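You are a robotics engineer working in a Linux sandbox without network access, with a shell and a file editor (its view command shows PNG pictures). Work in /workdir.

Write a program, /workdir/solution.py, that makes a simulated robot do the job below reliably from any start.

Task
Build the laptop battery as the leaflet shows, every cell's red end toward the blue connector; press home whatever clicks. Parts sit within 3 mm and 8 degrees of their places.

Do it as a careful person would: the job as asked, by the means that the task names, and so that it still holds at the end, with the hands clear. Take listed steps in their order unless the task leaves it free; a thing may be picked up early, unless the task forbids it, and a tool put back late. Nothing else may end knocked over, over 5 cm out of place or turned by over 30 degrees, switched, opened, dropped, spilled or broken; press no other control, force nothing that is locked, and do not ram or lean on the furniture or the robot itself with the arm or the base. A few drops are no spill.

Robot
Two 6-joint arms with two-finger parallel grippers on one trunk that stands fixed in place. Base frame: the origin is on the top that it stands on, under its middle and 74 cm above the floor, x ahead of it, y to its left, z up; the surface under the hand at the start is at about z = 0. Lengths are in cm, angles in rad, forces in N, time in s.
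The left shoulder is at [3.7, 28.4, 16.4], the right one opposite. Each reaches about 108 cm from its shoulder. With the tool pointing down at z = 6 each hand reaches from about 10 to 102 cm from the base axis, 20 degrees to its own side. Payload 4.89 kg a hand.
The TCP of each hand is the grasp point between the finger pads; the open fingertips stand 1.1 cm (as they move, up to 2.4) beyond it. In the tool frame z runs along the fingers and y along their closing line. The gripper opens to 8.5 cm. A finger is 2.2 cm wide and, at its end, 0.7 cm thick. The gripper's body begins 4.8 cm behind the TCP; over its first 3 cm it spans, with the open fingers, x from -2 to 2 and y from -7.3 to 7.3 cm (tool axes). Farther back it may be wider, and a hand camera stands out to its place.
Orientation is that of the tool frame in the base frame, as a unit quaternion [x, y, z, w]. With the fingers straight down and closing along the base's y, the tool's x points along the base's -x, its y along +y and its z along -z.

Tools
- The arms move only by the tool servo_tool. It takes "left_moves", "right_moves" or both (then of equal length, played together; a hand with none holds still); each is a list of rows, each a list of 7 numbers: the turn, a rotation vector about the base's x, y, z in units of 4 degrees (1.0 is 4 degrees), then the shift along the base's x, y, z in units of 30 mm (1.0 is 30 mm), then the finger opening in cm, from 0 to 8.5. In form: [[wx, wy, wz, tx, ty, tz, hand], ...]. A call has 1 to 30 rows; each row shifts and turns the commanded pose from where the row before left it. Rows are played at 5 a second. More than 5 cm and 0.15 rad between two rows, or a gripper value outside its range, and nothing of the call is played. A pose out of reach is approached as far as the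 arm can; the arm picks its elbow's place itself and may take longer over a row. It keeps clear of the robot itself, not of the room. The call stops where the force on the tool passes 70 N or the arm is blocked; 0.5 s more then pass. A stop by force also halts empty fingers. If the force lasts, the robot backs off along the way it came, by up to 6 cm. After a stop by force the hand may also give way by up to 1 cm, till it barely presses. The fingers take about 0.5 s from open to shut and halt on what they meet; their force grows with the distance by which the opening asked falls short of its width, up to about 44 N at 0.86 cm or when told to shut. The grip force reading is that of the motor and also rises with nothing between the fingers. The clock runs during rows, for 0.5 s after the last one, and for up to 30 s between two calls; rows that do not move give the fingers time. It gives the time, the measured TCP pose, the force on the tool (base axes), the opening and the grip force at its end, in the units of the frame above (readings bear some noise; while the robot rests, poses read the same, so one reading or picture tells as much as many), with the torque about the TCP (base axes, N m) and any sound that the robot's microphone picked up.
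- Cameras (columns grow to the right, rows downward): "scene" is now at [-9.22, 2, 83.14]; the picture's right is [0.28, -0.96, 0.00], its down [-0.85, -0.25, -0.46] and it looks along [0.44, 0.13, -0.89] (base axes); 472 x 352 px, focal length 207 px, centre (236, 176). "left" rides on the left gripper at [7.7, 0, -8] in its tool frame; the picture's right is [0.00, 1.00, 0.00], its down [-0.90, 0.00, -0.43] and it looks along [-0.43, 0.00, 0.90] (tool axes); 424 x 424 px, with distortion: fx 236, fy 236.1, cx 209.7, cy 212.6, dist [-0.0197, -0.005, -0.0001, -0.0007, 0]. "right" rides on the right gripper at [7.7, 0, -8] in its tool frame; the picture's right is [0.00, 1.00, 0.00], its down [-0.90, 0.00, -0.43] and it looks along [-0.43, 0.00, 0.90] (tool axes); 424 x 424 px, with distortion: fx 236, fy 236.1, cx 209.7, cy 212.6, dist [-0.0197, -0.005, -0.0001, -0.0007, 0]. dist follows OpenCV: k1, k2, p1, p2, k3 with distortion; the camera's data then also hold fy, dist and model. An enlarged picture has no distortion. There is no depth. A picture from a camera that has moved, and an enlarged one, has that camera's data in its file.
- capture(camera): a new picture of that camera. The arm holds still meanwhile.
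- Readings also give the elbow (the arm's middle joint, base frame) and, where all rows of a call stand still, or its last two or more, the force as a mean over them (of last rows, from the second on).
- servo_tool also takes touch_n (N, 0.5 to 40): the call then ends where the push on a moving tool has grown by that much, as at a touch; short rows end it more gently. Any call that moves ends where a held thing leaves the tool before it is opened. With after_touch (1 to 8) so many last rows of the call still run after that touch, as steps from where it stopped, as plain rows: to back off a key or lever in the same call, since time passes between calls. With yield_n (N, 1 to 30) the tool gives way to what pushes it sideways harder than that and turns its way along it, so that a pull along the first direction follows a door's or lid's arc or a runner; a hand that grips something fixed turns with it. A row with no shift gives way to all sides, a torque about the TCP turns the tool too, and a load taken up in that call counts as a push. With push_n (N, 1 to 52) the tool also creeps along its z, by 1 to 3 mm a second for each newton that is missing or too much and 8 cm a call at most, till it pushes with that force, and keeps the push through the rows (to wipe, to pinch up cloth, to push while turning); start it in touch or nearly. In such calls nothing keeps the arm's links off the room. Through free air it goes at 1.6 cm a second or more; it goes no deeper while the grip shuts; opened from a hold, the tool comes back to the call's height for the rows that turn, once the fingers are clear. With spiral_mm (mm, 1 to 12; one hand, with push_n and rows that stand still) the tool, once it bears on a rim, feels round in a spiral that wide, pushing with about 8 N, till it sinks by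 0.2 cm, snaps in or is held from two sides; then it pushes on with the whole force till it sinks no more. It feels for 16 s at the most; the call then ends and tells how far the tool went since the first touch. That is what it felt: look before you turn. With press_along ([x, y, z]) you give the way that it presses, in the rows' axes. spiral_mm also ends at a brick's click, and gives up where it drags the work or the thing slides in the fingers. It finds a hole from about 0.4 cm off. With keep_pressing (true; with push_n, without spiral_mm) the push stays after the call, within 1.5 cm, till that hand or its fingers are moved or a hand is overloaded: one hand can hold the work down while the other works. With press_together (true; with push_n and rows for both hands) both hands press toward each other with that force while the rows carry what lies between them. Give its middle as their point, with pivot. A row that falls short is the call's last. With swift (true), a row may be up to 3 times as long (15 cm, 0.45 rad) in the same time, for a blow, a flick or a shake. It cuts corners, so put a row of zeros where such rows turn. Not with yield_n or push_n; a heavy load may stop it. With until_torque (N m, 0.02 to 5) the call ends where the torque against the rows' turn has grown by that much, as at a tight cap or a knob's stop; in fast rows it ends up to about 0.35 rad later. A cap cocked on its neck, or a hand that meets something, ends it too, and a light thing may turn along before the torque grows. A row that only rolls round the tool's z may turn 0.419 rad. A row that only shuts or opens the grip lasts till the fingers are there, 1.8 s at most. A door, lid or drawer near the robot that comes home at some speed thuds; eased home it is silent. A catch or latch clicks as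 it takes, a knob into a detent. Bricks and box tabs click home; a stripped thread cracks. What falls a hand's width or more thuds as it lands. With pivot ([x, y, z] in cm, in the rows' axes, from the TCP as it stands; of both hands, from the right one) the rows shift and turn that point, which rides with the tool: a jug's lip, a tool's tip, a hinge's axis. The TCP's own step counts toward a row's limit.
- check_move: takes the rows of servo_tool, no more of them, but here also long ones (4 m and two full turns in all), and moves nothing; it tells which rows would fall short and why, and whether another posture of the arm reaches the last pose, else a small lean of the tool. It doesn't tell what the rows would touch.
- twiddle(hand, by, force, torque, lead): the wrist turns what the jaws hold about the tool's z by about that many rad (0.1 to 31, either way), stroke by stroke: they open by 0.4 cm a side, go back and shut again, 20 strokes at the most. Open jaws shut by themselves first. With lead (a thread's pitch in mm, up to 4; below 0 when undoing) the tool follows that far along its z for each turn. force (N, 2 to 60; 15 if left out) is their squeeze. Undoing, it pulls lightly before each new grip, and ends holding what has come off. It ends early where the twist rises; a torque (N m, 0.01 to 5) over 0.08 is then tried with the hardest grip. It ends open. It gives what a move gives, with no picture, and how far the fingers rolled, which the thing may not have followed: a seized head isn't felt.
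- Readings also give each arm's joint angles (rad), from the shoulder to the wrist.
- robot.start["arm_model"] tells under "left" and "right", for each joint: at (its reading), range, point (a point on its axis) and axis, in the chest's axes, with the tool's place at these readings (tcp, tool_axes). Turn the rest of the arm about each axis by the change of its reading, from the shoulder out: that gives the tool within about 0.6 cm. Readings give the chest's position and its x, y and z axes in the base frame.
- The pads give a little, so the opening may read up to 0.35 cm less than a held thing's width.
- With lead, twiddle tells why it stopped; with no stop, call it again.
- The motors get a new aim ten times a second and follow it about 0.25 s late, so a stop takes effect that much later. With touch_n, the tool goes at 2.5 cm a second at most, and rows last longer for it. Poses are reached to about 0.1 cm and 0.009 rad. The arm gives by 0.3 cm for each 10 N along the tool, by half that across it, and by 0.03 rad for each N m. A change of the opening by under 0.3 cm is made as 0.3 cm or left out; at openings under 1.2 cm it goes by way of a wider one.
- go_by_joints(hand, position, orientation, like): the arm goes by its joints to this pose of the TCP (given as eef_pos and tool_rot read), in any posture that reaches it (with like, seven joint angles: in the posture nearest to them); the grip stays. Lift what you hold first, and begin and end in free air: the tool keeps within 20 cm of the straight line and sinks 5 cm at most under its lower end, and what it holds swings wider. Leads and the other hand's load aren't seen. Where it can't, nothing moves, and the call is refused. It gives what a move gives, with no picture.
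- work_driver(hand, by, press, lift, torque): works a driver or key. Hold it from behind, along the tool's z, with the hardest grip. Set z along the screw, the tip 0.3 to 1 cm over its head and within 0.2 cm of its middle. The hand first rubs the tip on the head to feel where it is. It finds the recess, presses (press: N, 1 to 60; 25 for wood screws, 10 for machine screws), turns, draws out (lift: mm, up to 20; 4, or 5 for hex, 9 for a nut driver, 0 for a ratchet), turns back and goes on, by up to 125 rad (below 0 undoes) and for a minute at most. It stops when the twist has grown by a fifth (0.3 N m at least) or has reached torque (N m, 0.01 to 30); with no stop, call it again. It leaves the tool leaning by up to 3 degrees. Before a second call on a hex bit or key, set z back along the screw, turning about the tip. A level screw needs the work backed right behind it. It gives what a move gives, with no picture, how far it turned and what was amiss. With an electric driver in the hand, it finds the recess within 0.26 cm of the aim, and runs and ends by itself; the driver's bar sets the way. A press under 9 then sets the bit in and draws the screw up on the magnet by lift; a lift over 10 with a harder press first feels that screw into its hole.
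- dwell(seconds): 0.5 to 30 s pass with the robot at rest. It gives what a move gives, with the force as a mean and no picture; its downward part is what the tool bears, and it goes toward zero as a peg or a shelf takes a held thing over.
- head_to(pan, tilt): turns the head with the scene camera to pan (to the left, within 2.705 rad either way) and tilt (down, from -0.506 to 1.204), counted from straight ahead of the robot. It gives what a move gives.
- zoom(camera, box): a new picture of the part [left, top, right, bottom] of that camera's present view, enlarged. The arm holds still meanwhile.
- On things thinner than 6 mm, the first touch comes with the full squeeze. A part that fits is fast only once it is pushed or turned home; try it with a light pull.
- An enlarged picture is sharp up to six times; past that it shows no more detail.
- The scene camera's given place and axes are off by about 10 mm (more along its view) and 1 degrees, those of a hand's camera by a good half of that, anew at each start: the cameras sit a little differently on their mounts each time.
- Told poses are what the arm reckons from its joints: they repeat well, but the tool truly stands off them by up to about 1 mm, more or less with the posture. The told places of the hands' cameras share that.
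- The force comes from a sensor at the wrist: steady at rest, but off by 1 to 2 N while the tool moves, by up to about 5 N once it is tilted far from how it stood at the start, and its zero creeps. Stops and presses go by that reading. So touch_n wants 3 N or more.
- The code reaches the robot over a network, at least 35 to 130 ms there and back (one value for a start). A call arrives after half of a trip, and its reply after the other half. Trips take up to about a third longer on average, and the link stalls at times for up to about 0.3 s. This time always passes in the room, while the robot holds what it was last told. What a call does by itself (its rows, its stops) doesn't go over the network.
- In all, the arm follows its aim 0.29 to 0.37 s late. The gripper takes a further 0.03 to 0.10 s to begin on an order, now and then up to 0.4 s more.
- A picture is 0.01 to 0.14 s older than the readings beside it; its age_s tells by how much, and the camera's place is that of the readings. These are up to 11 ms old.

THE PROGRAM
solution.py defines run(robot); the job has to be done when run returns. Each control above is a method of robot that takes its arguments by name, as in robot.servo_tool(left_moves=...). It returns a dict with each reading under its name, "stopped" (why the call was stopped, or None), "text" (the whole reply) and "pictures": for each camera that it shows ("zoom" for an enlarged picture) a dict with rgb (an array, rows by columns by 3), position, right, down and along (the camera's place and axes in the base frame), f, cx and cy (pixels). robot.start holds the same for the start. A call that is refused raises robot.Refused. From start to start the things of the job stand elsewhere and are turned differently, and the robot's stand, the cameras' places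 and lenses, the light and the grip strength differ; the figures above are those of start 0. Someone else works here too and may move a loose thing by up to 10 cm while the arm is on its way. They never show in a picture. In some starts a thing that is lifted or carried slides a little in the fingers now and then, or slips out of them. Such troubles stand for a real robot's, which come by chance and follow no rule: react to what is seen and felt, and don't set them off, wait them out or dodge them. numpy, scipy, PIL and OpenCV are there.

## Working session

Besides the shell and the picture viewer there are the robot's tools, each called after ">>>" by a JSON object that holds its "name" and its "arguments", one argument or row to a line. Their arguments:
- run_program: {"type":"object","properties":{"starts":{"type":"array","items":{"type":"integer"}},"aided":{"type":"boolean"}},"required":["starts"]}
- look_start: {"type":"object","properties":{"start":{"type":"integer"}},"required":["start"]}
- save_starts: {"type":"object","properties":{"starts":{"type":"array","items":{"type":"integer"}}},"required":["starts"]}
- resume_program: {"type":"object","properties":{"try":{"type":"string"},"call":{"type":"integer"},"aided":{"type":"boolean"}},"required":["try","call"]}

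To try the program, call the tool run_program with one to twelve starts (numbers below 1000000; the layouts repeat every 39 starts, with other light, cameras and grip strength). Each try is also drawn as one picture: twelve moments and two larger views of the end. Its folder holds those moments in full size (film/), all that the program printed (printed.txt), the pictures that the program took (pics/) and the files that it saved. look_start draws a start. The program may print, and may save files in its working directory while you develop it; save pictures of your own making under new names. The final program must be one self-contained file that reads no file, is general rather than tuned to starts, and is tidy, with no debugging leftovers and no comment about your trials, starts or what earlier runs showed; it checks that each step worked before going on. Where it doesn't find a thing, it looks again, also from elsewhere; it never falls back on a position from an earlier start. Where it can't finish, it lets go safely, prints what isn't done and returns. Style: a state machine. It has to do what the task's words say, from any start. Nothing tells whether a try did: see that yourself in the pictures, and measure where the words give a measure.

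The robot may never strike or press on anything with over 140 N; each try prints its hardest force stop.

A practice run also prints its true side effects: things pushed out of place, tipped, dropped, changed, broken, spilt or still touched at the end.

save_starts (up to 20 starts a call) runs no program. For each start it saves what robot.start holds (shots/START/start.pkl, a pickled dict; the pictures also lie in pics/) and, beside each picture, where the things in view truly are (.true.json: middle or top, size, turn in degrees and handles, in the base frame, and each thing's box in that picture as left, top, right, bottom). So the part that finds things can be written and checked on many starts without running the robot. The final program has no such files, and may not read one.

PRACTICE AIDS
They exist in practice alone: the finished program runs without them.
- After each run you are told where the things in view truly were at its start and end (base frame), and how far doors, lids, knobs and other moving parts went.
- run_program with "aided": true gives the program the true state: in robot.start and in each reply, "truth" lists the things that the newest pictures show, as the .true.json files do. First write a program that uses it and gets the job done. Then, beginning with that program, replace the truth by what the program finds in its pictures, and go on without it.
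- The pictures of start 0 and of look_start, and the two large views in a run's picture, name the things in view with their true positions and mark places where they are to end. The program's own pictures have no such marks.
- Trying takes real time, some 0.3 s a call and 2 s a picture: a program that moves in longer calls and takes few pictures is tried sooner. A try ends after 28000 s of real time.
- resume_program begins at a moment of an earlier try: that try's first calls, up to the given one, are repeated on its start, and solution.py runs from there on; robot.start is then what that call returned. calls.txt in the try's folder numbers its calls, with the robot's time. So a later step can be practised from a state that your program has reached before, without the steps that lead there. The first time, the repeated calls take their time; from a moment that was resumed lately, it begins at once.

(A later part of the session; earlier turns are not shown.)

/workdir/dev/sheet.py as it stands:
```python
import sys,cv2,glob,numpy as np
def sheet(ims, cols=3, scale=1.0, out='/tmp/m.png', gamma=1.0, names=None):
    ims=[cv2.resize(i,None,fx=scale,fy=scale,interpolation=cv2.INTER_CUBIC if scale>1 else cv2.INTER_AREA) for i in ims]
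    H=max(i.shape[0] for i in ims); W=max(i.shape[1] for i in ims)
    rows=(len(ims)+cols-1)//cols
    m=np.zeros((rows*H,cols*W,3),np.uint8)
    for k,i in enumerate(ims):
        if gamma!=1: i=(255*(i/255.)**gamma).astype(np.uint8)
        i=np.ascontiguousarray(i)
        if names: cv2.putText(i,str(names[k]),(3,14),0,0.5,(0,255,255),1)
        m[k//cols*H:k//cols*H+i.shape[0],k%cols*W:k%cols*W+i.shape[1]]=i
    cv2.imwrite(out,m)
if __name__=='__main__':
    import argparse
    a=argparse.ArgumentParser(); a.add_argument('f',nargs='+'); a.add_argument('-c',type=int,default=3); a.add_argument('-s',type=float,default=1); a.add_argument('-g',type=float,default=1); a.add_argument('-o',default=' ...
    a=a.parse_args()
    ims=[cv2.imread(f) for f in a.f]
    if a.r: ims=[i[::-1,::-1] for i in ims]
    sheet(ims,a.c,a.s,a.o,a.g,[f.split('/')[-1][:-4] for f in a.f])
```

```bash
cd /workdir; sed -n 401,809p src/g_task.py
```

```text
        self.lost = None        # where a part was last expected in vain
        self.heights = []       # how much too high the part that was put in last stands, at each point felt

    def run(self):
        state = "survey"
        while state != "end":
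            try:
                state = getattr(self, state)()
            except self.troubles as trouble:
                print("%s: %s" % (state, trouble))
                self.setbacks += 1
                state = "end" if self.setbacks > self.SETBACKS + 4 else "leave" if self.setbacks > self.SETBACKS else "recover"
        missing = [str(place) for place in (self.bench.places if self.bench else leaflet_steps()) if not place.filled]
        print("Not done: " + "; ".join(missing) if missing else "The battery is built.")

    # getting to know the bench

    def survey(self):
        """Finds the lower shell by the red plus signs on its floor."""
        for middle in (10, -5, 25):
            for arm in self.arms:
                arm.move(arm.aim.raised(max(0, 38 - arm.aim.p[2])), self.post(arm, middle))
            for arm, view in [(arm, arm.snap()) for arm in self.arms]:
                dark = view.blobs(view.value < 0.4 * np.percentile(view.value, 85), 1.8)
                for spot in sorted((m for m, area, _ in dark if 50 < area < 400 and 12 < m[0] < 58), key=lambda m: m[0]):
                    shell = find_crosses(arm.snap(spot, 31), 1.0 + FLOOR)[0]
                    if shell is not None:
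                        self.bench = Bench(shell)
                        return "calibrate"
        print("The lower shell is nowhere to be seen.")
        return "leave"

    def calibrate(self):
        """Finds how each camera sits on its hand, from the plus signs seen from several ways, and makes the arms agree."""
        bench = self.bench
        near = bearing(-bench.shell.R[:, 1])
        for arm in self.arms:
            if arm.calibrated:
                continue
            self.make_way(arm, bench.shell.p)
            target, sightings, solids = bench.shell(CROSSES.mean(axis=0) - X), [], self.solids(arm)
            for swing, zenith, distance, off, aside in self.CALIBRATION_VIEWS:
                goal = viewpoint(target + aside * bench.shell.R[:, 0], distance, zenith, near + swing, off)
                stops = arm.clearance(goal, OPEN, solids) > 0.8 and arm.route(goal, solids)
                if stops:
                    arm.move(*stops, opening=OPEN)
                    view = arm.snap(target, 22)
                    sightings.append((view, find_crosses(view, bench.top + FLOOR, bench.shell)[1]))
            if sum(len(crosses) >= 4 for _, crosses in sightings) < 4:
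                raise Trouble("too few views of the plus signs")
            shell, error = solve_mount(arm, sightings, bench.shell)
            if error > 0.06:
                arm.mount = Pose((0, 0, 0))
                raise Trouble("the views of the plus signs disagree")
            if self.other(arm).calibrated:
                arm.offset = bench.shell.p - shell.p
                arm.snap()
            else:
                bench.board = bench.shell = shell
            arm.calibrated = True
        return "take_stock"

    def take_stock(self):
        """Finds the leaflet, which the arms must not touch, and the loose parts."""
        bench, arm = self.bench, self.right
        self.make_way(arm, bench.shell.p)
        views = []
        for u in (-8, 7):
            self.go(arm, Pose(bench.board((u, 1, 27)), turn(UP, bearing(bench.board.R[:, 1])) @ turn(Y, -8) @ DOWN))
            views.append(arm.snap())
            bench.take_in(arm.snap(bench.board((23, -3, 1)), 19))
        leaflet = find_leaflet(*views, leaflet_pose(bench.board((2, 17, -1)), bearing(bench.board.R[:, 0])))
        if leaflet is not None:
            bench.leaflet, bench.leaflet_width = leaflet, LEAFLET_SIZE[0] + 1
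        self.to_post(arm)
        for arm, u in product((self.right, self.left), (10, 37)):
            bench.take_in(arm.snap(bench.board((-arm.side * u, 3, 0)), 44))
        return "choose"

    def search(self):
        """Looks round where a part was lost, then all over the bench from several places, till none of its kind is missing."""
        bench, kind = self.bench, self.place.kind
        for view in self.searching_views():
            bench.take_in(view)
            if bench.wanted(kind) <= 0:
                return "choose"
        if bench.rejected:
            bench.rejected = []
            return "choose"
        print("A %s is nowhere to be found." % kind.name)
        return "leave"

    def searching_views(self):
        bench, (lost, self.lost) = self.bench, (self.lost, None)
        if lost is not None:
            arm = self.left if lost[1] - bench.board.p[1] > 13 else self.right
            self.make_way(arm, lost)
            for zenith, azimuth in ((8, 180), (30, 240), (30, 120)):
                if self.look(arm, lost, 30, zenith, azimuth):
                    yield arm.snap(lost, 28)
        for (x, height), u in product(((31, 30), (22, 24), (42, 36)), (0, 18, -18, 36, -36)):
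            arm, below = self.left if u < 0 else self.right, vec(x, bench.board.p[1] - u, 0)
            self.make_way(arm, below)
            stops = arm.route(Pose(below + height * UP, turn(Y, 8) @ DOWN), self.solids(arm))
            if stops:
                arm.move(*stops, opening=OPEN)
                for ahead, aside in product((-10, 12), (-10, 10)):
                    yield arm.snap(below + (ahead, aside, 0), 28)

    # getting hold of a part

    def choose(self):
        """Takes the leaflet's next open place and a part for it."""
        bench = self.bench
        place = self.place = next((place for place in bench.places if not place.filled), None)
        if place is None:
            return "leave"
        if place.upright:
            return "inspect"
        if place.tries == 0:
            place.snaps_before = self.left.snaps + self.right.snaps
        place.tries += 1
        if place.tries > self.TRIES:
            print("The %s could not be put in." % place)
            return "leave"
        if bench.wanted(place.kind) > 0:
            return "search"
        self.part = min((part for part in bench.parts if part.kind is place.kind),
                        key=lambda part: (part.failures, not bench.over_shell(part.pose.p, 3), part.pose.cm_from(bench.shell)))
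        return "examine"

    def examine(self):
        """Measures the part from close by, and chooses the hand and the grip."""
        bench, part, kind = self.bench, self.part, self.part.kind
        on_left = part.pose.p[1] - bench.board.p[1] > (-14 if kind is CELL else 14)
        for self.arm in self.arms if on_left else self.arms[::-1]:
            if np.linalg.norm((part.pose.p - self.arm.base)[:2]) > 92:
                continue
            if not (kind is COVER and bench.over_shell(part.pose.p, 4)):
                self.sight_shell(self.arm)
            self.make_way(self.arm, part.pose.p)
            views = self.look_closely()
            if not views:
                continue
            pose, support = kind.recognise(part, views, bench)
            if support < (0.36 if bench.over_shell(pose.p) else 0.45):
                print("The %s is not where it was expected." % kind.name)
                bench.strike_off(part)
                self.lost = part.pose.p
                self.place.tries -= bench.wanted(kind) <= 0
                return "choose"
            bench.update(part, self.right_way_up(pose, views))
            bench.note_neighbours(part, views)
            place, seat = bench.place_of(part)
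            if part.inverted:
                part.pose = (seat or part.pose) @ spin(X, 180)
            elif place and not part.pressed and kind is self.place.kind:
                place.snaps_before = self.place.snaps_before
                self.place, part.pose = place, seat
                return "press"
            fitting = kind is self.place.kind and bench.sighted
            self.grip = self.plan_grip(kind.grips(part.pose, self.place) if fitting else kind.moving_grips(part.pose), part, part.failures)
            if self.grip:
                return "clear_way" if part.failures % 6 == 4 else "pick"
        return "clear_way"

    def clear_way(self):
        """No grip has room, or none works: takes another part first, or moves a neighbour away, or pushes this one into the open."""
        part = self.part
        part.failures += 1
        if part.failures == 1 or part.kind is not self.place.kind:
            return "choose"
        neighbours = [other for other in self.bench.neighbours(part) if other.kind not in (PLATE, CIRCUIT)]
        if neighbours and part.failures % 2 == 0:
            self.part = min(neighbours, key=lambda other: (other.failures, other.pose.cm_from(part.pose)))
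            return "examine"
        return "nudge" if part.proven else "choose"

    def nudge(self):
        """Pushes the part along with the shut fingertips, to where there is room to take it."""
        bench, part = self.bench, self.part
        self.arm = arm = self.left if part.pose.p[1] - bench.board.p[1] > 14 else self.right
        self.make_way(arm, part.pose.p)
        for tips, way in islice(self.pushes(), 6):
            stops = arm.route(tips.raised(3), self.solids(arm), 0, then=[tips, tips.shifted(way)])
            if stops:
                arm.move(*stops, opening=0)
                bench.sighted = bench.sighted and not bench.over_shell(part.pose.p, 5)
                if arm.feel(tips.raised(-0.2), 4, fast_for=2.0) and arm.pose.p[2] > tips.p[2] + 0.2:
                    raise Trouble("the fingers met something beside the %s" % part.kind.name)
                arm.feel(arm.aim.shifted(way), 10, step=0.3)
                part.pose = part.pose.shifted(unit(way) * max(0, (arm.pose.p - tips.p) @ unit(way) - 0.5))
                part.proven = part.pressed = False
                arm.move(arm.aim.shifted(-0.4 * unit(way)), arm.aim.shifted(-0.4 * unit(way)).raised(HOVER), step=1.0)
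                break
        return "choose"

    def pick(self):
        """Takes the part, from where it lies or from the other hand."""
        arm, part, grip = self.arm, self.part, self.grip
        giver = self.other(arm)
        arm.move(*grip.stops, opening=grip.opening)
        self.aim_again(grip)
        part.failures += 1
        self.take(grip)
        part.failures -= 1
        part.pressed, arm.grip = False, grip
        if giver.grip:
            opening, giver.grip = giver.grip.opening, None
            giver.set_fingers(opening)
            giver.move(giver.aim.shifted(-2 * giver.aim.R[:, 2]), step=0.5)
            giver.move(giver.aim.shifted(-6 * giver.aim.R[:, 2]), step=1.5)
            self.to_post(giver)
        else:
            self.bench.sighted = self.bench.sighted and not self.bench.over_shell(part.pose.p, 1)
            if arm.feel(arm.aim.raised(1.2), 18, step=0.3):
                self.let_go(arm, grip.opening)
                raise Trouble("the %s is caught" % part.kind.name)
            arm.move(arm.aim.raised(1.8), step=1.0)
        return {"fit": "insert", "pass": "hand_over"}.get(grip.purpose, "set_aside")

    def hand_over(self):
        """Holds a slab that lay flat out to the other hand, which is to take it by its top."""
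        giver, taker, bench, part, kind = self.arm, self.other(self.arm), self.bench, self.part, self.part.kind
        toward = giver.side * bench.board.R[:, 0]
        approach = turn(np.cross(toward, UP), 52) @ -UP
        solids, options = self.solids(giver) + self.bases, []
        for (u, v), sign in product(Bench.CLEARINGS, (1, -1)):
            tool = Pose((0, 0, 0), axes(sign * bench.board.R[:, 1], approach))
            tool = tool.shifted(bench.board((u, v, 4.6)) - tool(giver.grip.held.p))
            takes = [grip.tool for grip in kind.fitting_grips(tool @ giver.grip.held, self.place) if grip.from_above]
            if giver.clearance(tool, giver.width, solids, giver.load) > 1 and any(taker.clearance(t, 6, solids) > 1.5 for t in takes):
                options.append((tool.cm_from(giver.aim) / 15 + abs(giver.roll(tool)) / 90 + abs(u - 14) / 10, tool))
        options.sort(key=lambda option: option[0])
        stops = next(filter(None, (self.low_route(giver, tool) for _, tool in options[2 * part.failures:] or options)), None)
        part.failures += 1
        if stops is None:
            raise Trouble("no room to hand the %s over" % kind.name)
        giver.move(*stops, step=2.5)
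        part.pose = giver.part_pose
        self.to_post(taker)
        self.arm, views = taker, []
        for swing in (-25, 25) if kind is PLATE else ():
            if self.look(taker, part.pose.p, 19, 60, bearing(toward) + swing, 30, views):
                views.append(taker.snap(part.pose.p, kind.field))
        pose, support = fit(kind, part.pose, views, vec(0.3, 0.2, 0.3, 6, 5, 2), giver.pose.R, 0.5)
        part.pose = pose if support > 0.3 else part.pose
        self.grip = self.plan_grip(kind.fitting_grips(part.pose, self.place), part)
        if self.grip is None:
            raise Trouble("the other hand cannot take the %s" % kind.name)
        part.failures -= 1
        return "pick"

    def set_aside(self):
        """Puts the part down on a clear stretch of the board, rolled over if the grip is for that."""
        arm, part, grip = self.arm, self.part, self.arm.grip
        wanted = part.kind is self.place.kind
        spots = self.clear_spots(grip)[3 * part.failures:][:30]
        part.failures += 1
        for tool in chain(filter(self.workable, spots) if wanted and grip.purpose == "move" else (), spots):
            stops = self.low_route(arm, tool.raised(3), then=[tool])
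            if stops and self.is_free(tool, stops):
                self.put_down(arm, 3.4)
                part.failures, part.inverted = 0, part.inverted and grip.purpose != "roll"
                return "examine" if wanted and grip.purpose == "roll" else "choose"
        self.put_down(arm, arm.part_pose.p[2] - self.bench.ground(arm.part_pose.p))
        raise Trouble("no room to put the %s aside" % part.kind.name)

    # putting it in

    def insert(self):
        """Carries the part to its place and lowers it in by feel."""
        arm, bench, part, kind = self.arm, self.bench, self.part, self.part.kind
        for _ in range(2):
            self.sight_shell(arm)
            seat = (self.seat_for(arm.grip) or [None])[0]
            stops = seat and self.low_route(arm, arm.grip.tool_at(seat).raised(kind.entry + 1.2), kind.size[0] < 10)
            if not stops:
                raise Trouble("no way to the place of the %s" % kind.name)
            arm.move(*stops, step=2.5)
            self.check_hold()
            bench.sighted = False
            if self.feel_in(seat):
                part.pose = seat
                self.let_go(arm, arm.grip.width + kind.release)
                return "press"
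            arm.move(arm.aim.raised(2), step=1.0)
            if kind is COVER:
                break
        part.failures += 1
        raise Trouble("the %s does not go in" % kind.name)

    def press(self):
        """Feels with shut fingers how high the part stands, and presses it home where it is made to snap or sits tight."""
        arm, part, kind = self.arm, self.part, self.part.kind
        across = part.pose.R @ np.cross(kind.closing, UP)
        self.heights = []
        for x in kind.press_points:
            top = part.pose((x, 0, kind.size[2] / 2))
            tips = min((shut_tips(top, sign * across) for sign in (1, -1)), key=lambda tips: abs(arm.roll(tips) - arm.roll(arm.aim) / 2))
            self.go(arm, tips.raised(2.5), 0)
            self.bench.sighted = False
            height = self.height_under(tips)
            force = 52 if kind.snaps and not self.snapped else 20 if height > 0.12 else 0
            if force and -0.4 < height < kind.caught + 0.25:
                arm.push(force, tips.p[2] - 0.4)
                arm.move(tips.raised(height + 0.7), step=0.5)
                height = self.height_under(tips)
            self.heights.append(height)
            arm.move(tips.raised(2.5), step=1.0)
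        part.pressed = True
        return "check"

    def check(self):
        """Judges whether the part is home: by its snap, by how high it stands, and by sight where it has play."""
        arm, bench, place, part, kind = self.arm, self.bench, self.place, self.part, self.part.kind
        home = all(abs(height) < 0.28 for height in self.heights)
        if kind.snaps:
            home = self.snapped
            part.inverted = kind is CLAMP and not home and abs(self.heights[0]) < 0.12
        elif home and kind.play is not None:
            twin = bench.shell.inverse() @ part.pose
            self.sight_shell(arm)
            seat = bench.shell @ twin
            if not self.look(arm, seat.p, 19, 3, bearing(-bench.board.R[:, 1]), 60):
                raise Trouble("no view of the %s" % kind.name)
            part.pose, support = fit(kind, seat, [arm.snap(seat.p, kind.field)], vec(0.3, 0.2, 0.01, 0.5, 0.5, 3), seat.R, 0.5)
            home = support > 0.6 and np.all(np.abs(seat.local(part.pose.p)[:2]) < kind.play) and part.pose.degrees_from(seat) < 6
        if home:
            place.filled = True
            bench.parts.remove(part)
        else:
            print("The %s is not home." % kind.name)
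            part.proven = False
        return "choose"

    def inspect(self):
        """Looks along a contact plate in the shell to see whether it has come to lean, or has left its slot."""
        self.arm = arm = self.right
        bench, plate = self.bench, self.place.upright[0]
        self.sight_shell(arm)
        self.make_way(arm, bench.shell.p)
        seat = bench.seats(plate)[0]
        if plate.corrections < 5 and self.look(arm, seat((0, -1.3, 0.5)), 17, 45, bearing(-bench.shell.R[:, 1]), 0):
            pose, support = STANDING_PLATE.measure(seat, [arm.snap(seat((0, -1.0, 0.6)), 5.5)])
            if support < 0.5:
                plate.filled, plate.corrections = False, plate.corrections + 3
                bench.parts.append(Part(PLATE, seat))
                return "choose"
            if angle_between(pose.R[:, 2], UP) > 4.5:
                self.grip = self.plan_grip(PLATE.fitting_grips(pose, plate), plate)
                if self.grip:
                    plate.corrections += 1
                    return "straighten"
        self.place.upright.pop(0)
        return "choose"

    def straighten(self):
        """Takes the leaning plate by its ends and sets it upright in its slot."""
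        arm, bench, grip = self.arm, self.bench, self.grip
        seat = bench.seats(self.place.upright[0])[0]
        arm.move(*grip.stops, opening=grip.opening)
        bench.sighted = False
        self.take(grip)
        held = arm.pose @ grip.held
        goal = grip.tool_at(Pose(held.p + seat.R[:, 0] * -seat.local(held.p)[0], seat.R)).raised(0.04)
        arm.play(arm.sweep(arm.aim, goal, step=0.1, swing=2) + [goal] * 2, touch_n=12)
        self.let_go(arm, grip.width + PLATE.release)
        return "choose"

    # trouble and the end

    def recover(self):
        """Backs the hands off and sees what they still hold, so that the job can be taken up again from what is seen."""
        held = any(arm.grip for arm in self.arms)
        for arm in sorted(self.arms, key=lambda arm: arm.grip is not None):
            if not arm.is_at(arm.aim, 0.2, 1):
                arm.play(arm.sweep(arm.aim, arm.pose, step=1.0))
            if arm.grip:
                arm.set_fingers(0)
                if not arm.has(arm.grip):
                    self.note_fall(arm.part_pose)
                    arm.grip = None
            if arm.station is None and arm.pose.p[2] < TRAVEL_HEIGHT + 3:
                if arm.grip is None:
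                    arm.set_fingers(max(arm.opening, arm.width + 0.6))
                outward = square_to(arm.aim.p - arm.base, UP) * max(0, 2.5 - arm.elbow_room(arm.aim))
                arm.feel(backed_off(arm.aim, 2.5).shifted(outward), 20, step=0.4)
        if self.bench is None:
            return "survey"
        holder = next((arm for arm in self.arms if arm.grip), None)
        if holder:
            self.to_post(self.other(holder))
            self.arm = holder
            return "set_aside"
        return "examine" if held else "choose" if self.place else "calibrate"

    def leave(self):
        """Puts down what is still held and takes both hands clear of the work."""
        if self.bench is not None:
            for arm in sorted(self.arms, key=lambda arm: (arm.grip is None, arm.station == "overhead")):
                if arm.grip:
                    self.put_down(arm, arm.part_pose.p[2] - self.bench.ground(arm.part_pose.p))
                self.to_post(arm)
        return "end"


def run(robot):
    Assembly(robot).run()
```

```bash
cd /workdir; for s in 54 57; do echo "=== $s"; grep -v "^\[\|^   " runs/027_start$s/trace.txt | uniq -c | grep -n -i "protection\|FINAL\|circuit" | head -40; done; cat dev/trace.py; cat dev/off.py
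```

```text
=== 54
1:      1 The protection board is not home.
2:      1 The protection board at (-0.9, 2.3) cm from the shell's middle could not be put in.
3:      1 SKIPPED protection board at (-0.9, 2.3) cm from the shell's middle
=== 57
2:      1 The protection board is not home.
3:      1 The protection board at (-0.9, 2.3) cm from the shell's middle could not be put in.
4:      1 SKIPPED protection board at (-0.9, 2.3) cm from the shell's middle
import traceback, copy, sys, os
STATES='survey calibrate take_stock search choose examine clear_way nudge pick hand_over set_aside insert press check inspect straighten recover leave'.split()
LIMIT=[3000]; ASM=[None]; CALLS=[0]; T0=time.time()
KEY={'cell':'green battery','upper shell':'upper battery','lower shell':'lower battery'}
def _near(kind,p):
    T=[t for t in TRUTH[0] if KEY.get(kind.name,kind.name) in t['name']]
    return min(T,key=lambda t:np.linalg.norm(np.array(t['centre'])-p)) if T else None
def _truth(kind,p):
    t=_near(kind,p)
    return 'T%s y%d t%d'%(t['centre'],t.get('yaw'),t.get('tilt')) if t else ''
FITS=[]; DEPTH=[0]
_fit=fit
def fit(kind,start,views,spread,frame=np.eye(3),reach=0.5):
    pose,s=_fit(kind,start,views,spread,frame,reach)
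    FITS.append(dict(state=TAG[0],kind=kind.name,start=(start.p,start.R),views=[v.index for v in views],spread=spread,frame=frame,reach=reach,pose=(pose.p,pose.R),support=s))
    if not DEPTH[0]:
        d=frame.T@(pose.p-start.p); w=np.degrees(frame.T@rotvec(pose.R@start.R.T))
        print('   #%d %s v%s sup %.2f %s y%.1f t%.1f d%s w%s %s'%(len(FITS)-1,kind.name[-9:],[v.index for v in views],s,pose.p,bearing(pose.R[:,0]),angle_between(pose.R[:,2],UP),d,w.round(1),_truth(kind,pose.p)))
    return pose,s
def _quiet(cls,name,show):
    f=cls.__dict__[name]
    def g(self,*a,**k):
        DEPTH[0]+=1
        try: r=f(self,*a,**k)
        finally: DEPTH[0]-=1
        if not DEPTH[0]: show(self,r,a)
        return r
    setattr(cls,name,g)
def _showfit(word):
    return lambda s,r,a:print('   %s %s v%s #%d sup %.2f %s y%.1f t%.1f R2%s %s'%(word,s.name[-9:],[v.index for v in a[1]],len(FITS)-1,r[1],r[0].p,bearing(r[0].R[:,0]),angle_between(r[0].R[:,2],UP),r[0].R[2],_truth(s,r[0].p)))
_quiet(Kind,'recognise',_showfit('recognise'))
_quiet(StandingPlate,'measure',_showfit('standing'))
_quiet(Bench,'take_in',lambda s,r,a:print('   take_in v%d'%a[0].index,{k.name[-5:]:s.wanted(k) for k in LOOSE_KINDS if s.wanted(k)}))
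_feel=Arm.feel
def feel(self,goal,*a,**k):
    r=_feel(self,goal,*a,**k); asm=ASM[0]
    gap=' in shell %s'%(asm.bench.shell@asm.place.seat).local(self.part_pose.p) if TAG[0]=='insert' and self.grip else ''
    if r or TAG[0]!='pick': print('   feel',a,'touch' if r else 'free','left',self.pose.p-goal.p,'F',self.force,'w',self.width,gap)
    return r
Arm.feel=feel
_mv=Arm.move
def mv(self,*stops,**k):
    try: return _mv(self,*stops,**k)
    except Trouble as t:
        if 'fell short' in str(t): print('   SHORT goal',stops[-1].p,stops[-1].R[:,2],'pose',self.pose.p,'deg %.1f'%self.pose.degrees_from(stops[-1]),'elbow %.1f roll %d'%(self.elbow_room(self.pose),self.roll(self.pose)),'F',self.force)
        raise
Arm.move=mv
_push=Arm.push
def push(self,*a):
    z=self.pose.p[2]; n=self.snaps; _push(self,*a); print('   push snaps',self.snaps-n,'F',self.force,'dz %.2f'%(self.pose.p[2]-z))
Arm.push=push
_read=Arm.read
def read(self,reply):
    _read(self,reply); NOW[0]=reply.get('t',0)
    for l in reply['text'].split('\n'):
        if not l.startswith(('t:','left','right','chest','head','stops so far')) and 'as much as was asked' not in l: print('   !!',l[:200],'t=%.1f'%NOW[0],self.pose.p)
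Arm.read=read
_mount=solve_mount
def solve_mount(arm,sightings,shell):
    r=_mount(arm,sightings,shell); print('   mount',arm.name,[len(c) for _,c in sightings],'rms %.3f'%r[1],r[0].p,'y%.2f'%bearing(r[0].R[:,0])); return r
_ms=measure_shell
def measure_shell(views,shell):
    r=_ms(views,shell); T=[t for t in TRUTH[0] if 'lower battery' in t['name']]
    FITS.append(dict(state=TAG[0],kind='lower shell',start=(shell.p,shell.R),views=[v.index for v in views],pose=(r.p,r.R) if r else None))
    print('   shell v%d'%views[0].index,'%s y%.2f d%s'%(r.p,bearing(r.R[:,0]),shell.local(r.p)[:2]) if r else None,T[0]['centre'] if T else ''); return r
_plan=Crew.plan_grip
def plan_grip(self,*a):
    t=time.time(); g=_plan(self,*a)
    print('   plan',self.arm.name,'%s cost %.1f open %.2f roll %d z%s%s'%(g.purpose,g.cost,g.opening,self.arm.roll(g.tool),g.tool.R[:,2],' grounded'*bool(g.grounded)) if g else None,'%.1fs'%(time.time()-t)); return g
Crew.plan_grip=plan_grip
_hold=Crew.check_hold
def check_hold(self,*a):
    arm=self.arm; before=arm.part_pose; r=_hold(self,*a); t=_near(self.part.kind,before.p)
    if t: print('   HOLD %s truth-expected (tool axes) %s tilt %d; taken %s'%(self.part.kind.name[-9:],(np.array(t['centre'])-before.p)@arm.pose.R,t['tilt'],(arm.part_pose.p-before.p)@arm.pose.R))
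    return r
Crew.check_hold=check_hold
_take=Crew.take
def take(self,grip):
    try: _take(self,grip)
    finally: print('   take w %.2f (%.2f)'%(self.arm.width,grip.width),'F',self.arm.force)
Crew.take=take
LAST={}
def verdict(asm):
    sh=[t for t in TRUTH[0] if 'lower battery' in t['name']]
    if not sh: return
    S=flat_pose(np.array(sh[0]['centre'])*(1,1,0)+(0,0,1),sh[0]['yaw'])
    for i,pl in enumerate(asm.bench.places):
        t=_near(pl.kind,S(pl.seat.p))
        if t and np.linalg.norm(S.local(t['centre'])-pl.seat.p)<1.5:
            LAST[i]=(S.local(t['centre'])-pl.seat.p,wrap(t['yaw']-sh[0]['yaw'],360 if pl.kind.twins==(0,) else 180),t['tilt'])
_snap2=Arm.snap
def snap2(self,*a,**k):
    v=_snap2(self,*a,**k)
    if ASM[0].bench: verdict(ASM[0])
    return v
Arm.snap=snap2
def _state(name):
    f=getattr(Assembly,name)
    def g(self):
        TAG[0]=name
        if time.time()-T0>LIMIT[0]: raise KeyboardInterrupt
        if name not in('choose',): print('[%s] t=%.0f call=%d %s'%(name,NOW[0],CALLS[0],('%s %s'%(self.place.kind.name,self.place.seat.p[:2])) if self.place and name in('examine','search') else ''),flush=True)
        if name=='choose': checkpoint(self)
        try: r=f(self)
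        except (Trouble,self.left.robot.Refused): raise
        except Exception:
            print('EXC '+traceback.format_exc()[-900:].replace('\n','\n   ')); raise
        if name=='take_stock':
            print('   leaflet',self.bench.leaflet.p,self.bench.leaflet_width,'clutter',[c.pose.p for c in self.bench.clutter],'offset',self.right.offset)
            print('   '+'; '.join('%s %s %d'%(p.kind.name[-5:],p.pose.p.round(1),bearing(p.pose.R[:,0])) for p in self.bench.parts))
        if name=='press': print('   heights',np.array(self.heights),'snapped',self.snapped)
        return after(self,name,r)
    setattr(Assembly,name,g)
for n in STATES: _state(n)
def checkpoint(asm): pass
def after(asm,name,r): return r
START=int(os.getcwd().split('start')[-1]) if 'start' in os.getcwd() else -1
class Counted:
    def __init__(s,r): s._r=r
    def __getattr__(s,k):
        f=getattr(s._r,k)
        if k in('start','Refused'): return f
        def g(*a,**kw): CALLS[0]+=1; return f(*a,**kw)
        return g
def run(robot):
    out=open('trace.txt','w'); real=sys.stdout
    class Tee:
        def write(s,x): out.write(x); out.flush()
        def flush(s): pass
    sys.stdout=Tee()
    try:
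        asm=ASM[0]=Assembly(Counted(robot)); asm.run()
    except BaseException: print(traceback.format_exc())
    bad=[]
    for i,(d,y,t) in sorted(LAST.items()):
        k=asm.bench.places[i].kind; print('   FINAL',i,k.name,d,y,t)
        if np.linalg.norm(d)>0.25 or abs(y)>6 or (t>6 and k is not CELL): bad.append('%d:%s%s y%d t%d'%(i,k.name[-5:],d.round(1),y,t))
    sys.stdout=real; out.close()
    save(fits=FITS)
    L=open('trace.txt').read().split('\n')
    notes=[l[:70] for l in L if l and not l.startswith(('[','   '))]
    print('real %.0f s | %d seen, off: %s | %d notes:'%(time.time()-T0,len(LAST),bad,len(notes)),' | '.join(notes[-4:]))
_upr=Slab.uprightness
def uprightness(self,end,view):
    r=_upr(self,end,view); print('   upright v%d %.1f scale %d top way'%(view.index,r,view.scale(end.p)),end.R[:,1],'end',end.p); FITS.append(dict(state='upright',kind=self.name,views=[view.index],end=(end.p,end.R),merit=r)); return r
Slab.uprightness=uprightness
"""offline helpers: load logs as Views"""
import sys,pickle,glob
sys.path.insert(0,'/workdir/dev')
from sheet import sheet
for f in sorted(glob.glob('/workdir/src/*.py')): exec(compile(open(f).read(),f,'exec'))
np.set_printoptions(precision=2,suppress=True,linewidth=220)
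class FakeArm:
    def __init__(s,name): s.name=name; s.mount=Pose((0,0,0)); s.white=None; s.offset=np.zeros(3)
class Lazy:
    def __init__(s,D,arms): s.D,s.arms,s.c=D,arms,{}
    def __len__(s): return len(s.D['log'])
    def __getitem__(s,i):
        if isinstance(i,slice): return [s[j] for j in range(*i.indices(len(s)))]
        if i not in s.c:
            if len(s.c)>60: s.c.pop(next(iter(s.c)))
            l=s.D['log'][i]; a=s.arms[l['arm']]; a.pose=Pose(*l['tool']); a.width=l['width']; a.white=l['white']; a.offset=l.get('offset',np.zeros(3))
            v=View(l['pic'],a); v.tool=a.pose; v.tag=l['tag']; v.truth=l['truth']; v.target=l['target']; v.raw=l['pic']['rgb']; v.index=i; s.c[i]=v
        return s.c[i]
    def tagged(s,tag,arm=None): return [i for i,l in enumerate(s.D['log']) if l['tag']==tag and arm in(None,l['arm'])]
def load(run):
    D=pickle.load(open(f'/workdir/runs/{run}/log.pkl','rb')); arms={n:FakeArm(n) for n in('left','right')}
    for l in D['log']: arms[l['arm']].mount=Pose(*l['mount'])
    return D,arms,Lazy(D,arms)
def draw(v,kind=None,pose=None,img=None,col=(0,255,255)):
    if img is None: img=np.ascontiguousarray(v.raw[:,:,::-1])
    if kind is not None:
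        for pts,t,s in kind.outlines(v,pose):
            h=cv2.convexHull((v.project(pose(pts))*16).astype(np.int32)); cv2.polylines(img,[h],True,col,1,cv2.LINE_AA,4)
    return img
def show(ims,cols=4,scale=0.8,names=None,gamma=1): sheet([i[::-1,::-1] for i in ims],cols,scale,names=names,gamma=gamma)
```

```bash
cd /workdir; grep -v "^\[\|^   " runs/027_start49/trace.txt | uniq -c | head -80
```

```text
      1 A thermal fuse is nowhere to be found.
      1 SKIPPED thermal fuse at (10.9, -1.6) cm from the shell's middle
      1 The cell clamp is not where it was expected.
      1 The upper shell is not where it was expected.
      1 The battery is built.
```

```bash
cd /workdir; for s in 54; do echo "=== $s"; awk '/examine.*protection/{p=1} p' runs/027_start$s/trace.txt | head -60 | cut -c1-230; done; echo; echo == 49; awk '/take_stock/{p=1} p' runs/027_start49/trace.txt | head -16 | cut -c1-400;  awk '/thermal fuse/{p=1} p' runs/027_start49/trace.txt | head -80 | cut -c1-200
```

```text
=== 54
[examine] t=774 call=631 protection board [-0.89  2.31]
   recognise ion board v[127, 128] #287 sup 0.87 [26.84 15.43  1.95] y89.8 t4.0 R2[-0.   -0.07  1.  ] T[26.8, 15.5, 2.0] y-90 t0
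   take_in v127 {}
   plan right fit cost 0.0 open 1.30 roll 30 z[ 0.07 -0.   -1.  ] 1.0s
[pick] t=778 call=638 
   #288 ion board v[129] sup 0.80 [26.84 15.47  1.95] y89.8 t4.0 d[0.   0.04 0.  ] w[-0.  0.  0.] T[26.8, 15.5, 2.0] y-90 t0
   take w 0.36 (0.30) F [0.3 0.  0.3]
[insert] t=790 call=645 
   #289 ion board v[130] sup 0.54 [37.12 16.44  5.09] y91.0 t0.1 d[ 0.   -0.01 -0.  ] w[-0.  -0.5 -0.4] T[37.1, 16.5, 5.1] y-89 t4
   #290 ion board v[130] sup 0.55 [37.13 16.43  5.  ] y91.0 t1.1 d[ 0.01 -0.01  0.09] w[-0.  -1.6 -0.4] T[37.1, 16.5, 5.1] y-89 t4
   HOLD ion board truth-expected (tool axes) [-0.05  0.05 -0.07] tilt 4; taken [ 0.01  0.03 -0.06]
   feel (4,) touch left [0.05 0.05 0.96] F [ 0.7 -0.2  1.3] w 0.36  in shell [-0.03  0.06  0.7 ]
   feel (4,) touch left [ 0.06 -0.    0.96] F [ 0.7 -0.4  1.3] w 0.32  in shell [ 0.   -0.06  0.7 ]
   feel (4,) touch left [-0.   -0.02  0.24] F [0.6 0.  0.6] w 0.32  in shell [ 0.02  0.11 -0.02]
[press] t=814 call=661 
   feel (5,) touch left [ 0.04 -0.01  0.68] F [ 0.6 -0.5  1.2] w 0.0 
   feel (5,) touch left [-0.02  0.02  0.67] F [0.7 0.  1.2] w 0.0 
   heights [-0.02 -0.03] snapped False
[check] t=827 call=669 
   shell v131 [34.66 15.56  1.06] y-90.05 d[-0.   -0.13] [34.7, 15.6, 2.2]
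   #292 ion board v[133] sup 0.54 [37.27 16.48  2.21] y89.9 t0.2 d[ 0.04 -0.3   0.  ] w[ 0.2 -0.  -0.1] T[37.2, 16.5, 2.2] y-90 t9
The protection board is not home.
[examine] t=837 call=680 protection board [-0.89  2.31]
   recognise ion board v[134, 135] #299 sup 0.72 [37.24 16.44  2.14] y90.0 t2.9 R2[0.   0.05 1.  ] T[37.2, 16.5, 2.2] y-90 t9
   take_in v134 {}
   plan right None 1.5s
   recognise ion board v[136, 137] #306 sup 0.71 [37.29 16.48  2.16] y89.8 t0.9 R2[-0.   -0.02  1.  ] T[37.2, 16.5, 2.2] y-90 t9
   take_in v136 {}
   plan left None 1.6s
[clear_way] t=852 call=696 
[examine] t=852 call=696 protection board [-0.89  2.31]
   recognise ion board v[138, 139] #313 sup 0.72 [37.26 16.44  2.11] y90.0 t3.4 R2[0.01 0.06 1.  ] T[37.2, 16.5, 2.2] y-90 t9
   take_in v138 {}
   plan right None 1.6s
   recognise ion board v[140, 141] #320 sup 0.72 [37.29 16.49  2.2 ] y89.8 t0.7 R2[-0.   -0.01  1.  ] T[37.2, 16.5, 2.2] y-90 t9
   take_in v140 {}
   plan left None 1.5s
[clear_way] t=876 call=716 
[nudge] t=876 call=716 
[examine] t=881 call=718 protection board [-0.89  2.31]
   recognise ion board v[142, 143] #327 sup 0.68 [37.17 16.46  2.13] y89.9 t7.6 R2[0.   0.13 0.99] T[37.2, 16.5, 2.2] y-90 t9
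   take_in v142 {}
   plan right None 1.9s
   recognise ion board v[144, 145] #334 sup 0.72 [37.32 16.48  2.31] y-90.2 t9.2 R2[0.   0.16 0.99] T[37.2, 16.5, 2.2] y-90 t9
   take_in v144 {}
   plan left None 1.6s
[clear_way] t=899 call=734 
[nudge] t=899 call=734 
[examine] t=904 call=736 protection board [-0.89  2.31]
   recognise ion board v[146, 147] #341 sup 0.67 [37.22 16.45  2.15] y90.0 t3.8 R2[0.   0.07 1.  ] T[37.2, 16.5, 2.2] y-90 t9
   take_in v146 {}
   plan right None 1.5s
   recognise ion board v[148, 149] #348 sup 0.72 [37.33 16.48  2.28] y89.7 t9.3 R2[-0.   -0.16  0.99] T[37.2, 16.5, 2.2] y-90 t9
   take_in v148 {}
   plan left None 1.7s
[clear_way] t=919 call=750 
[nudge] t=919 call=750 
[examine] t=924 call=752 protection board [-0.89  2.31]
   recognise ion board v[150, 151] #355 sup 0.67 [37.23 16.44  2.14] y89.9 t4.7 R2[0.   0.08 1.  ] T[37.2, 16.5, 2.2] y-90 t9
   take_in v150 {}

== 49
[take_stock] t=55 call=55 
   take_in v19 {'plate': 3, 'cell': 6, ' fuse': 1, 'board': 1, 'clamp': 2, 'shell': 1}
   take_in v21 {'cell': 6, ' fuse': 1, 'board': 1, 'shell': 1}
   take_in v22 {'cell': 6, ' fuse': 1}
   take_in v23 {'cell': 6, ' fuse': 1}
   take_in v24 {'cell': 2, ' fuse': 1, 'shell': -1}
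   take_in v25 {' fuse': 1, 'shell': -1}
   leaflet [45.07  7.97  0.  ] 64 clutter [array([ 31.23, -42.26,   2.08])] offset [-0.01  0.05  0.14]
   plate [23.4 -6.9  1.9] 88; ector [36.1 -8.5  1.7] 146; clamp [31.6 -7.5  2.1] -82; plate [ 23.3 -18.4   1.9] 89; plate [ 23.3 -14.6   1.9] 89; plate [ 23.3 -10.8   1.9] 89; clamp [ 31.5 -12.7   2.1] -99; clamp [ 31.5 -17.9   2.1] -85; shell [39.5 14.2  2. ] 89; board [21.8 10.9  2. ] 90; shell [39.4 10.4  1.9] -90; cell [19.  35.8  2.2] -97; cell [22.7 28.6  1.8] 90; cell [28.2 28.7  2. ] -90; 
[examine] t=64 call=69 contact plate [-11.18  -0.25]
   shell v26 [29.78 10.47  1.08] y-90.03 d[ 0.02 -0.01] [29.8, 10.5, 2.2]
   recognise act plate v[28, 29, 30] #29 sup 0.69 [23.26 -7.04  1.97] y89.9 t0.0 R2[ 0. -0.  1.] T[23.3, -7.0, 1.9] y-90 t0
   take_in v28 {' fuse': 1, 'shell': -1}
   plan right fit cost 0.0 open 5.60 roll 46 z[ 0.  0. -1.] 2.0s
[pick] t=96 call=92 
   #30 act plate v[31] sup 0.85 [23.27 -7.03  1.97] y89.9 t0.0 d[ 0.01  0.01 -0.  ] w[-0. -0.  0.] T[23.3, -7.0, 1.9] y-90 t0
[search] t=644 call=511 thermal fuse [10.88 -1.59]
   take_in v103 {' fuse': 1, 'shell': -1}
   take_in v104 {' fuse': 1, 'shell': -1}
   take_in v105 {' fuse': 1, 'shell': -1}
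   take_in v106 {' fuse': 1, 'shell': -2}
   take_in v107 {' fuse': 1, 'shell': -2}
   take_in v108 {' fuse': 1, 'shell': -2}
   take_in v109 {' fuse': 1, 'shell': -2}
   take_in v110 {' fuse': 1, 'clamp': -1, 'shell': -2}
   take_in v111 {' fuse': 1, 'clamp': -1, 'shell': -2}
   take_in v112 {' fuse': 1, 'clamp': -1, 'shell': -2}
   take_in v113 {' fuse': 1, 'clamp': -1, 'shell': -2}
   take_in v114 {' fuse': 1, 'clamp': -1, 'shell': -2}
   take_in v115 {' fuse': 1, 'clamp': -1, 'shell': -2}
   take_in v116 {' fuse': 1, 'clamp': -1, 'shell': -2}
   take_in v117 {' fuse': 1, 'clamp': -1, 'shell': -2}
   take_in v118 {' fuse': 1, 'clamp': -1, 'shell': -2}
   take_in v119 {' fuse': 1, 'clamp': -1, 'shell': -2}
   take_in v120 {' fuse': 1, 'clamp': -1, 'shell': -2}
   take_in v121 {' fuse': 1, 'clamp': -1, 'shell': -2}
   take_in v122 {' fuse': 1, 'clamp': -1, 'shell': -2}
   take_in v123 {' fuse': 1, 'clamp': -1, 'shell': -2}
   take_in v124 {' fuse': 1, 'clamp': -1, 'shell': -2}
   take_in v125 {' fuse': 1, 'clamp': -1, 'shell': -2}
   take_in v126 {' fuse': 1, 'clamp': -1, 'shell': -2}
   take_in v127 {' fuse': 1, 'clamp': -1, 'shell': -2}
   take_in v128 {' fuse': 1, 'clamp': -1, 'shell': -2}
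   take_in v129 {' fuse': 1, 'clamp': -1, 'shell': -2}
   take_in v130 {' fuse': 1, 'clamp': -1, 'shell': -2}
   take_in v131 {' fuse': 1, 'clamp': -1, 'shell': -2}
   take_in v132 {' fuse': 1, 'clamp': -1, 'shell': -2}
   take_in v133 {' fuse': 1, 'clamp': -1, 'shell': -2}
   take_in v134 {' fuse': 1, 'clamp': -1, 'shell': -2}
   take_in v135 {' fuse': 1, 'ector': -1, 'clamp': -1, 'shell': -2}
   take_in v136 {' fuse': 1, 'ector': -1, 'clamp': -1, 'shell': -2}
   take_in v137 {' fuse': 1, 'ector': -1, 'clamp': -1, 'shell': -2}
   take_in v138 {' fuse': 1, 'ector': -1, 'clamp': -1, 'shell': -2}
   take_in v139 {' fuse': 1, 'ector': -1, 'clamp': -1, 'shell': -2}
   take_in v140 {' fuse': 1, 'ector': -1, 'clamp': -1, 'shell': -2}
   take_in v141 {' fuse': 1, 'ector': -1, 'clamp': -1, 'shell': -2}
   take_in v142 {' fuse': 1, 'ector': -1, 'clamp': -1, 'shell': -2}
   take_in v143 {' fuse': 1, 'ector': -1, 'clamp': -1, 'shell': -2}
   take_in v144 {' fuse': 1, 'ector': -1, 'clamp': -1, 'shell': -2}
   take_in v145 {' fuse': 1, 'ector': -1, 'clamp': -1, 'shell': -2}
   take_in v146 {' fuse': 1, 'ector': -1, 'clamp': -1, 'shell': -2}
   take_in v147 {' fuse': 1, 'ector': -1, 'clamp': -1, 'shell': -2}
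   take_in v148 {' fuse': 1, 'ector': -1, 'clamp': -1, 'shell': -2}
   take_in v149 {' fuse': 1, 'ector': -1, 'clamp': -1, 'shell': -2}
   take_in v150 {' fuse': 1, 'ector': -1, 'clamp': -1, 'shell': -2}
   take_in v151 {' fuse': 1, 'ector': -1, 'clamp': -1, 'shell': -2}
   take_in v152 {' fuse': 1, 'ector': -1, 'clamp': -1, 'shell': -2}
   take_in v153 {' fuse': 1, 'ector': -1, 'clamp': -1, 'shell': -2}
   take_in v154 {' fuse': 1, 'ector': -1, 'clamp': -1, 'shell': -2}
   take_in v155 {' fuse': 1, 'ector': -1, 'clamp': -1, 'shell': -2}
   take_in v156 {' fuse': 1, 'ector': -1, 'clamp': -1, 'shell': -2}
   take_in v157 {' fuse': 1, 'ector': -1, 'clamp': -1, 'shell': -2}
   take_in v158 {' fuse': 1, 'ector': -1, 'clamp': -1, 'shell': -2}
A thermal fuse is nowhere to be found.
SKIPPED thermal fuse at (10.9, -1.6) cm from the shell's middle
[examine] t=705 call=615 connector [10.88  0.64]
   recognise connector v[159, 160, 161] #215 sup 0.89 [36.   -8.33  1.68] y104.9 t90.0 R2[-1. -0.  0.] T[36.0, -8.3, 1.6] y-17 t90
   take_in v159 {'ector': -1, 'clamp': -1, 'shell': -2}
   plan right roll cost 3.0 open 3.30 roll -81 z[ 0.48 -0.32 -0.82] 1.4s
[pick] t=716 call=627 
   #216 connector v[162] sup 0.96 [35.97 -8.34  1.68] y-13.3 t90.0 d[-0.03 -0.01 -0.  ] w[-0. -0. -0.] T[36.0, -8.3, 1.6] y-17 t90
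   take w 2.41 (2.40) F [0.7 1.5 0.6]
[set_aside] t=728 call=634 
   take_in v163 {'ector': -1, 'clamp': -1, 'shell': -2}
   feel (4,) touch left [0.05 0.04 0.46] F [-2.8 -1.3 -0.4] w 2.41 
[examine] t=742 call=642 connector [10.88  0.64]
   recognise connector v[164, 165, 166] #229 sup 0.87 [20.07 -0.38  2.2 ] y179.5 t0.0 R2[0. 0. 1.] T[20.1, -0.4, 2.1] y0 t0
   take_in v164 {'ector': -1, 'clamp': -1, 'shell': -2}
   plan right fit cost 0.3 open 3.30 roll -54 z[-0. -0. -1.] 1.3s
[pick] t=751 call=652 
   #230 connector v[167] sup 0.98 [20.08 -0.39  2.19] y179.6 t0.1 d[ 0.01 -0.02 -0.  ] w[0.  0.  0.1] T[20.1, -0.4, 2.1] y0 t0
   take w 2.41 (2.40) F [-0.8  0.2  0.1]
[insert] t=762 call=659 
   #231 connector v[168] sup 0.91 [30.39 -0.26  4.93] y-90.2 t0.5 d[-0.05  0.   -0.03] w[-0.   0.1  0. ] T[30.4, -0.2, 4.9] y90 t0
   #232 connector v[168] sup 0.89 [30.4  -0.3   4.99] y-90.1 t0.2 d[-0.01  0.   -0.09] w[-0.  -0.2 -0. ] T[30.4, -0.2, 4.9] y90 t0
   HOLD connector truth-expected (tool axes) [-0.15  0.05  0.02] tilt 0; taken [-0.04  0.05  0.02]
```

```bash
cd /workdir; ls runs/027_start49 | head; cat dev/v.py; python3 dev/v.py 0.9 4 027_start49:18,20,22,23,104,105,124,125
```

```text
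calls.txt
film
film.png
log.pkl
pics
printed.txt
solution.py
trace.txt
exec(open('/workdir/dev/off.py').read())
ims=[];names=[];cache={}
args=sys.argv[1:]; scale=float(args.pop(0)); cols=int(args.pop(0))
for spec in args:
    run,idx=spec.split(':')
    if run not in cache: cache[run]=load(run)
    D,arms,V=cache[run]
    for i in idx.split(','):
        if i[0]=='#':
            f=D['fits'][int(i[1:])]; K={k.name:k for k in LOOSE_KINDS}[f['kind']]
            for j in f['views']: ims.append(draw(V[j],K,Pose(*f['pose']))); names.append('%s v%d'%(i,j))
        else: ims.append(draw(V[int(i)])); names.append(i); v=V[int(i)]; print(i,v.tag,v.tool.p,v.tool.R[:,2],v.target)
show(ims,cols=cols,scale=scale,names=names,gamma=0.7)
18 take_stock [30.89 18.54 27.96] [ 0.14 -0.   -0.99] None
20 take_stock [30.7   3.55 28.01] [ 0.14  0.   -0.99] None
22 take_stock [ 36.   -24.52  41.94] [-0.14  0.   -0.99] [32.75  0.48  1.08]
23 take_stock [ 36.01 -24.52  41.94] [-0.14  0.   -0.99] [ 32.66 -26.52   1.08]
104 search [30.9  10.51 29.92] [-0.14  0.   -0.99] [21.   20.49  0.  ]
105 search [30.9  10.51 29.92] [-0.14  0.   -0.99] [43.    0.49  0.  ]
124 search [21.96 10.46 24.  ] [-0.14 -0.   -0.99] [12.   20.49  0.  ]
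125 search [21.95 10.46 24.  ] [-0.14 -0.   -0.99] [34.    0.49  0.  ]
```

View /tmp/m.png

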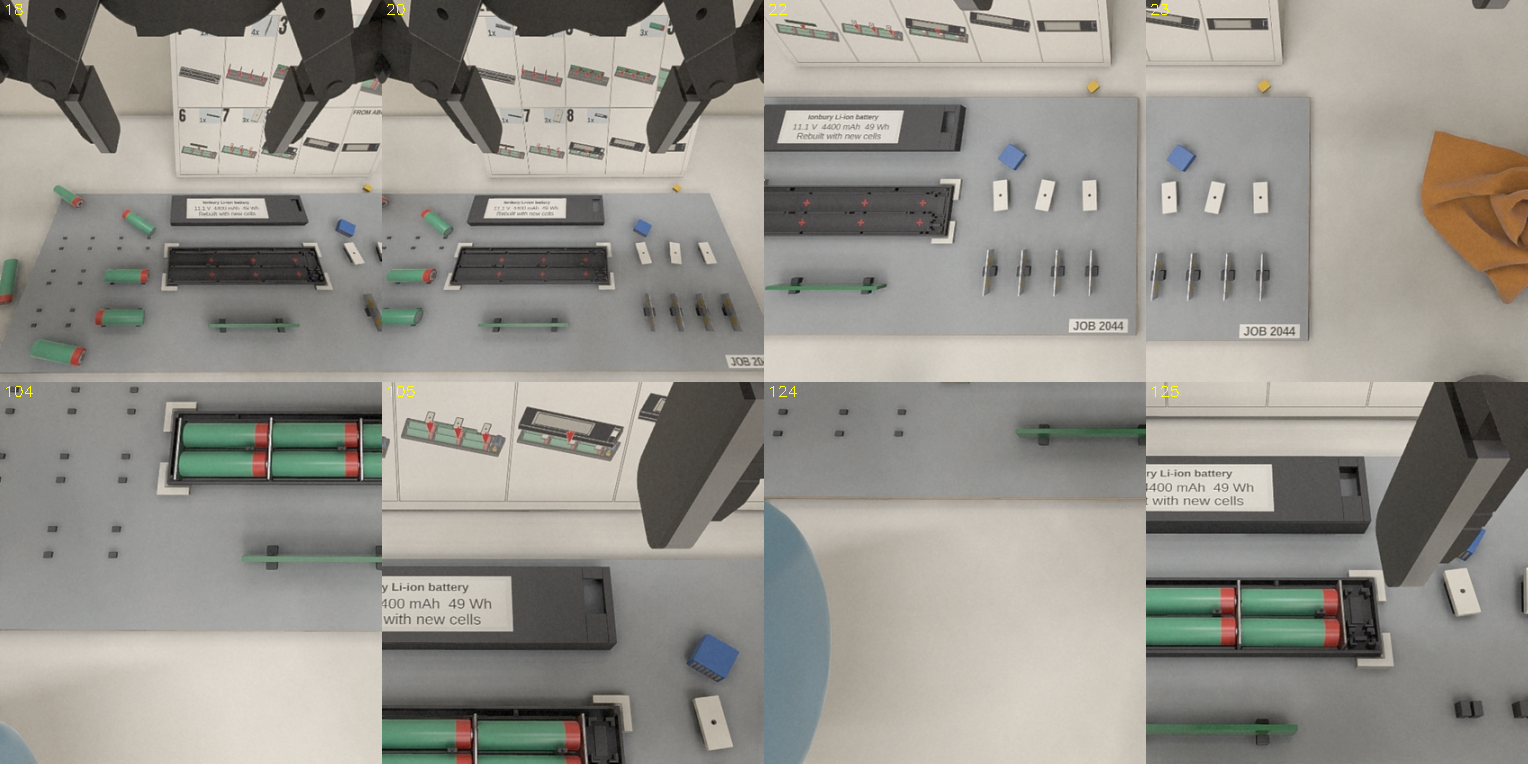

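```bash
cd /workdir; grep -h "^   leaflet" runs/02[0-9]_*/trace.txt | cut -c1-60 | sort | uniq -c | sort -k5 | tail -60; ls runs | wc -l; ls dev
```

```text
      1    leaflet [50.24  8.4   0.  ] 64 clutter [array([ 36.09, -4
      1    leaflet [47.48  3.4   0.03] 43.0 clutter [array([ 31.2 , 
      1    leaflet [51.49  6.7   0.04] 43.0 clutter [array([ 36.2 , 
      1    leaflet [46.13  3.8   0.11] 43.0 clutter [array([ 31.12, 
      1    leaflet [46.8  -1.8   0.12] 43.0 clutter [array([ 31.13, 
      1    leaflet [13.83  3.81  0.  ] 64 clutter [] offset [-0.08  
      1    leaflet [45.07  7.97  0.  ] 64 clutter [array([ 31.23, -4
      1    leaflet [47.74  2.03  0.01] 43.0 clutter [array([ 31.17, 
      1    leaflet [52.77  7.28  0.01] 43.0 clutter [array([ 36.01, 
      1    leaflet [46.06 -1.09  0.02] 43.0 clutter [array([ 31.15, 
      1    leaflet [52.29 10.05  0.02] 43.0 clutter [array([ 36.13, 
      1    leaflet [52.11 18.21  0.02] 43.0 clutter [array([ 36.18, 
      1    leaflet [47.44  8.63  0.03] 43.0 clutter [array([ 31.18, 
      1    leaflet [47.69  2.21  0.03] 43.0 clutter [array([ 31.21, 
      1    leaflet [51.62  4.16  0.03] 43.0 clutter [array([ 36.11, 
      1    leaflet [51.26 10.48  0.03] 43.0 clutter [array([ 36.14, 
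      1    leaflet [47.26  1.93  0.05] 43.0 clutter [array([ 31.16, 
      1    leaflet [51.3  10.41  0.05] 43.0 clutter [array([ 36.07, 
      1    leaflet [52.07 12.01  0.05] 43.0 clutter [array([ 36.14, 
      1    leaflet [52.23  8.16  0.05] 43.0 clutter [array([ 36.19, 
      1    leaflet [51.29 15.43  0.06] 43.0 clutter [array([ 35.94, 
      1    leaflet [51.32  3.48  0.07] 43.0 clutter [array([ 36.14, 
      1    leaflet [47.48  3.33  0.09] 43.0 clutter [array([ 31.23, 
      1    leaflet [46.12  3.91  0.1 ] 43.0 clutter [array([ 31.14, 
      1    leaflet [47.46  3.78 -0.  ] 43.0 clutter [array([ 31.31, 
      1    leaflet [47.47  3.71 -0.01] 43.0 clutter [array([ 31.14, 
63
base.py
base2.py
calib0.py
calib1.py
dims.py
e1.py
e10.py
e11.py
e2.py
e3.py
e4.py
e5.py
e6.py
e7.py
e8.py
e9.py
ed.py
lint.py
log.py
meas.py
off.py
recal.py
sheet.py
trace.py
v.py
x_diag.py
x_drag.py
x_drop.py
x_flat.py
x_goon.py
x_reach.py
x_settle.py
x_survey.py
```

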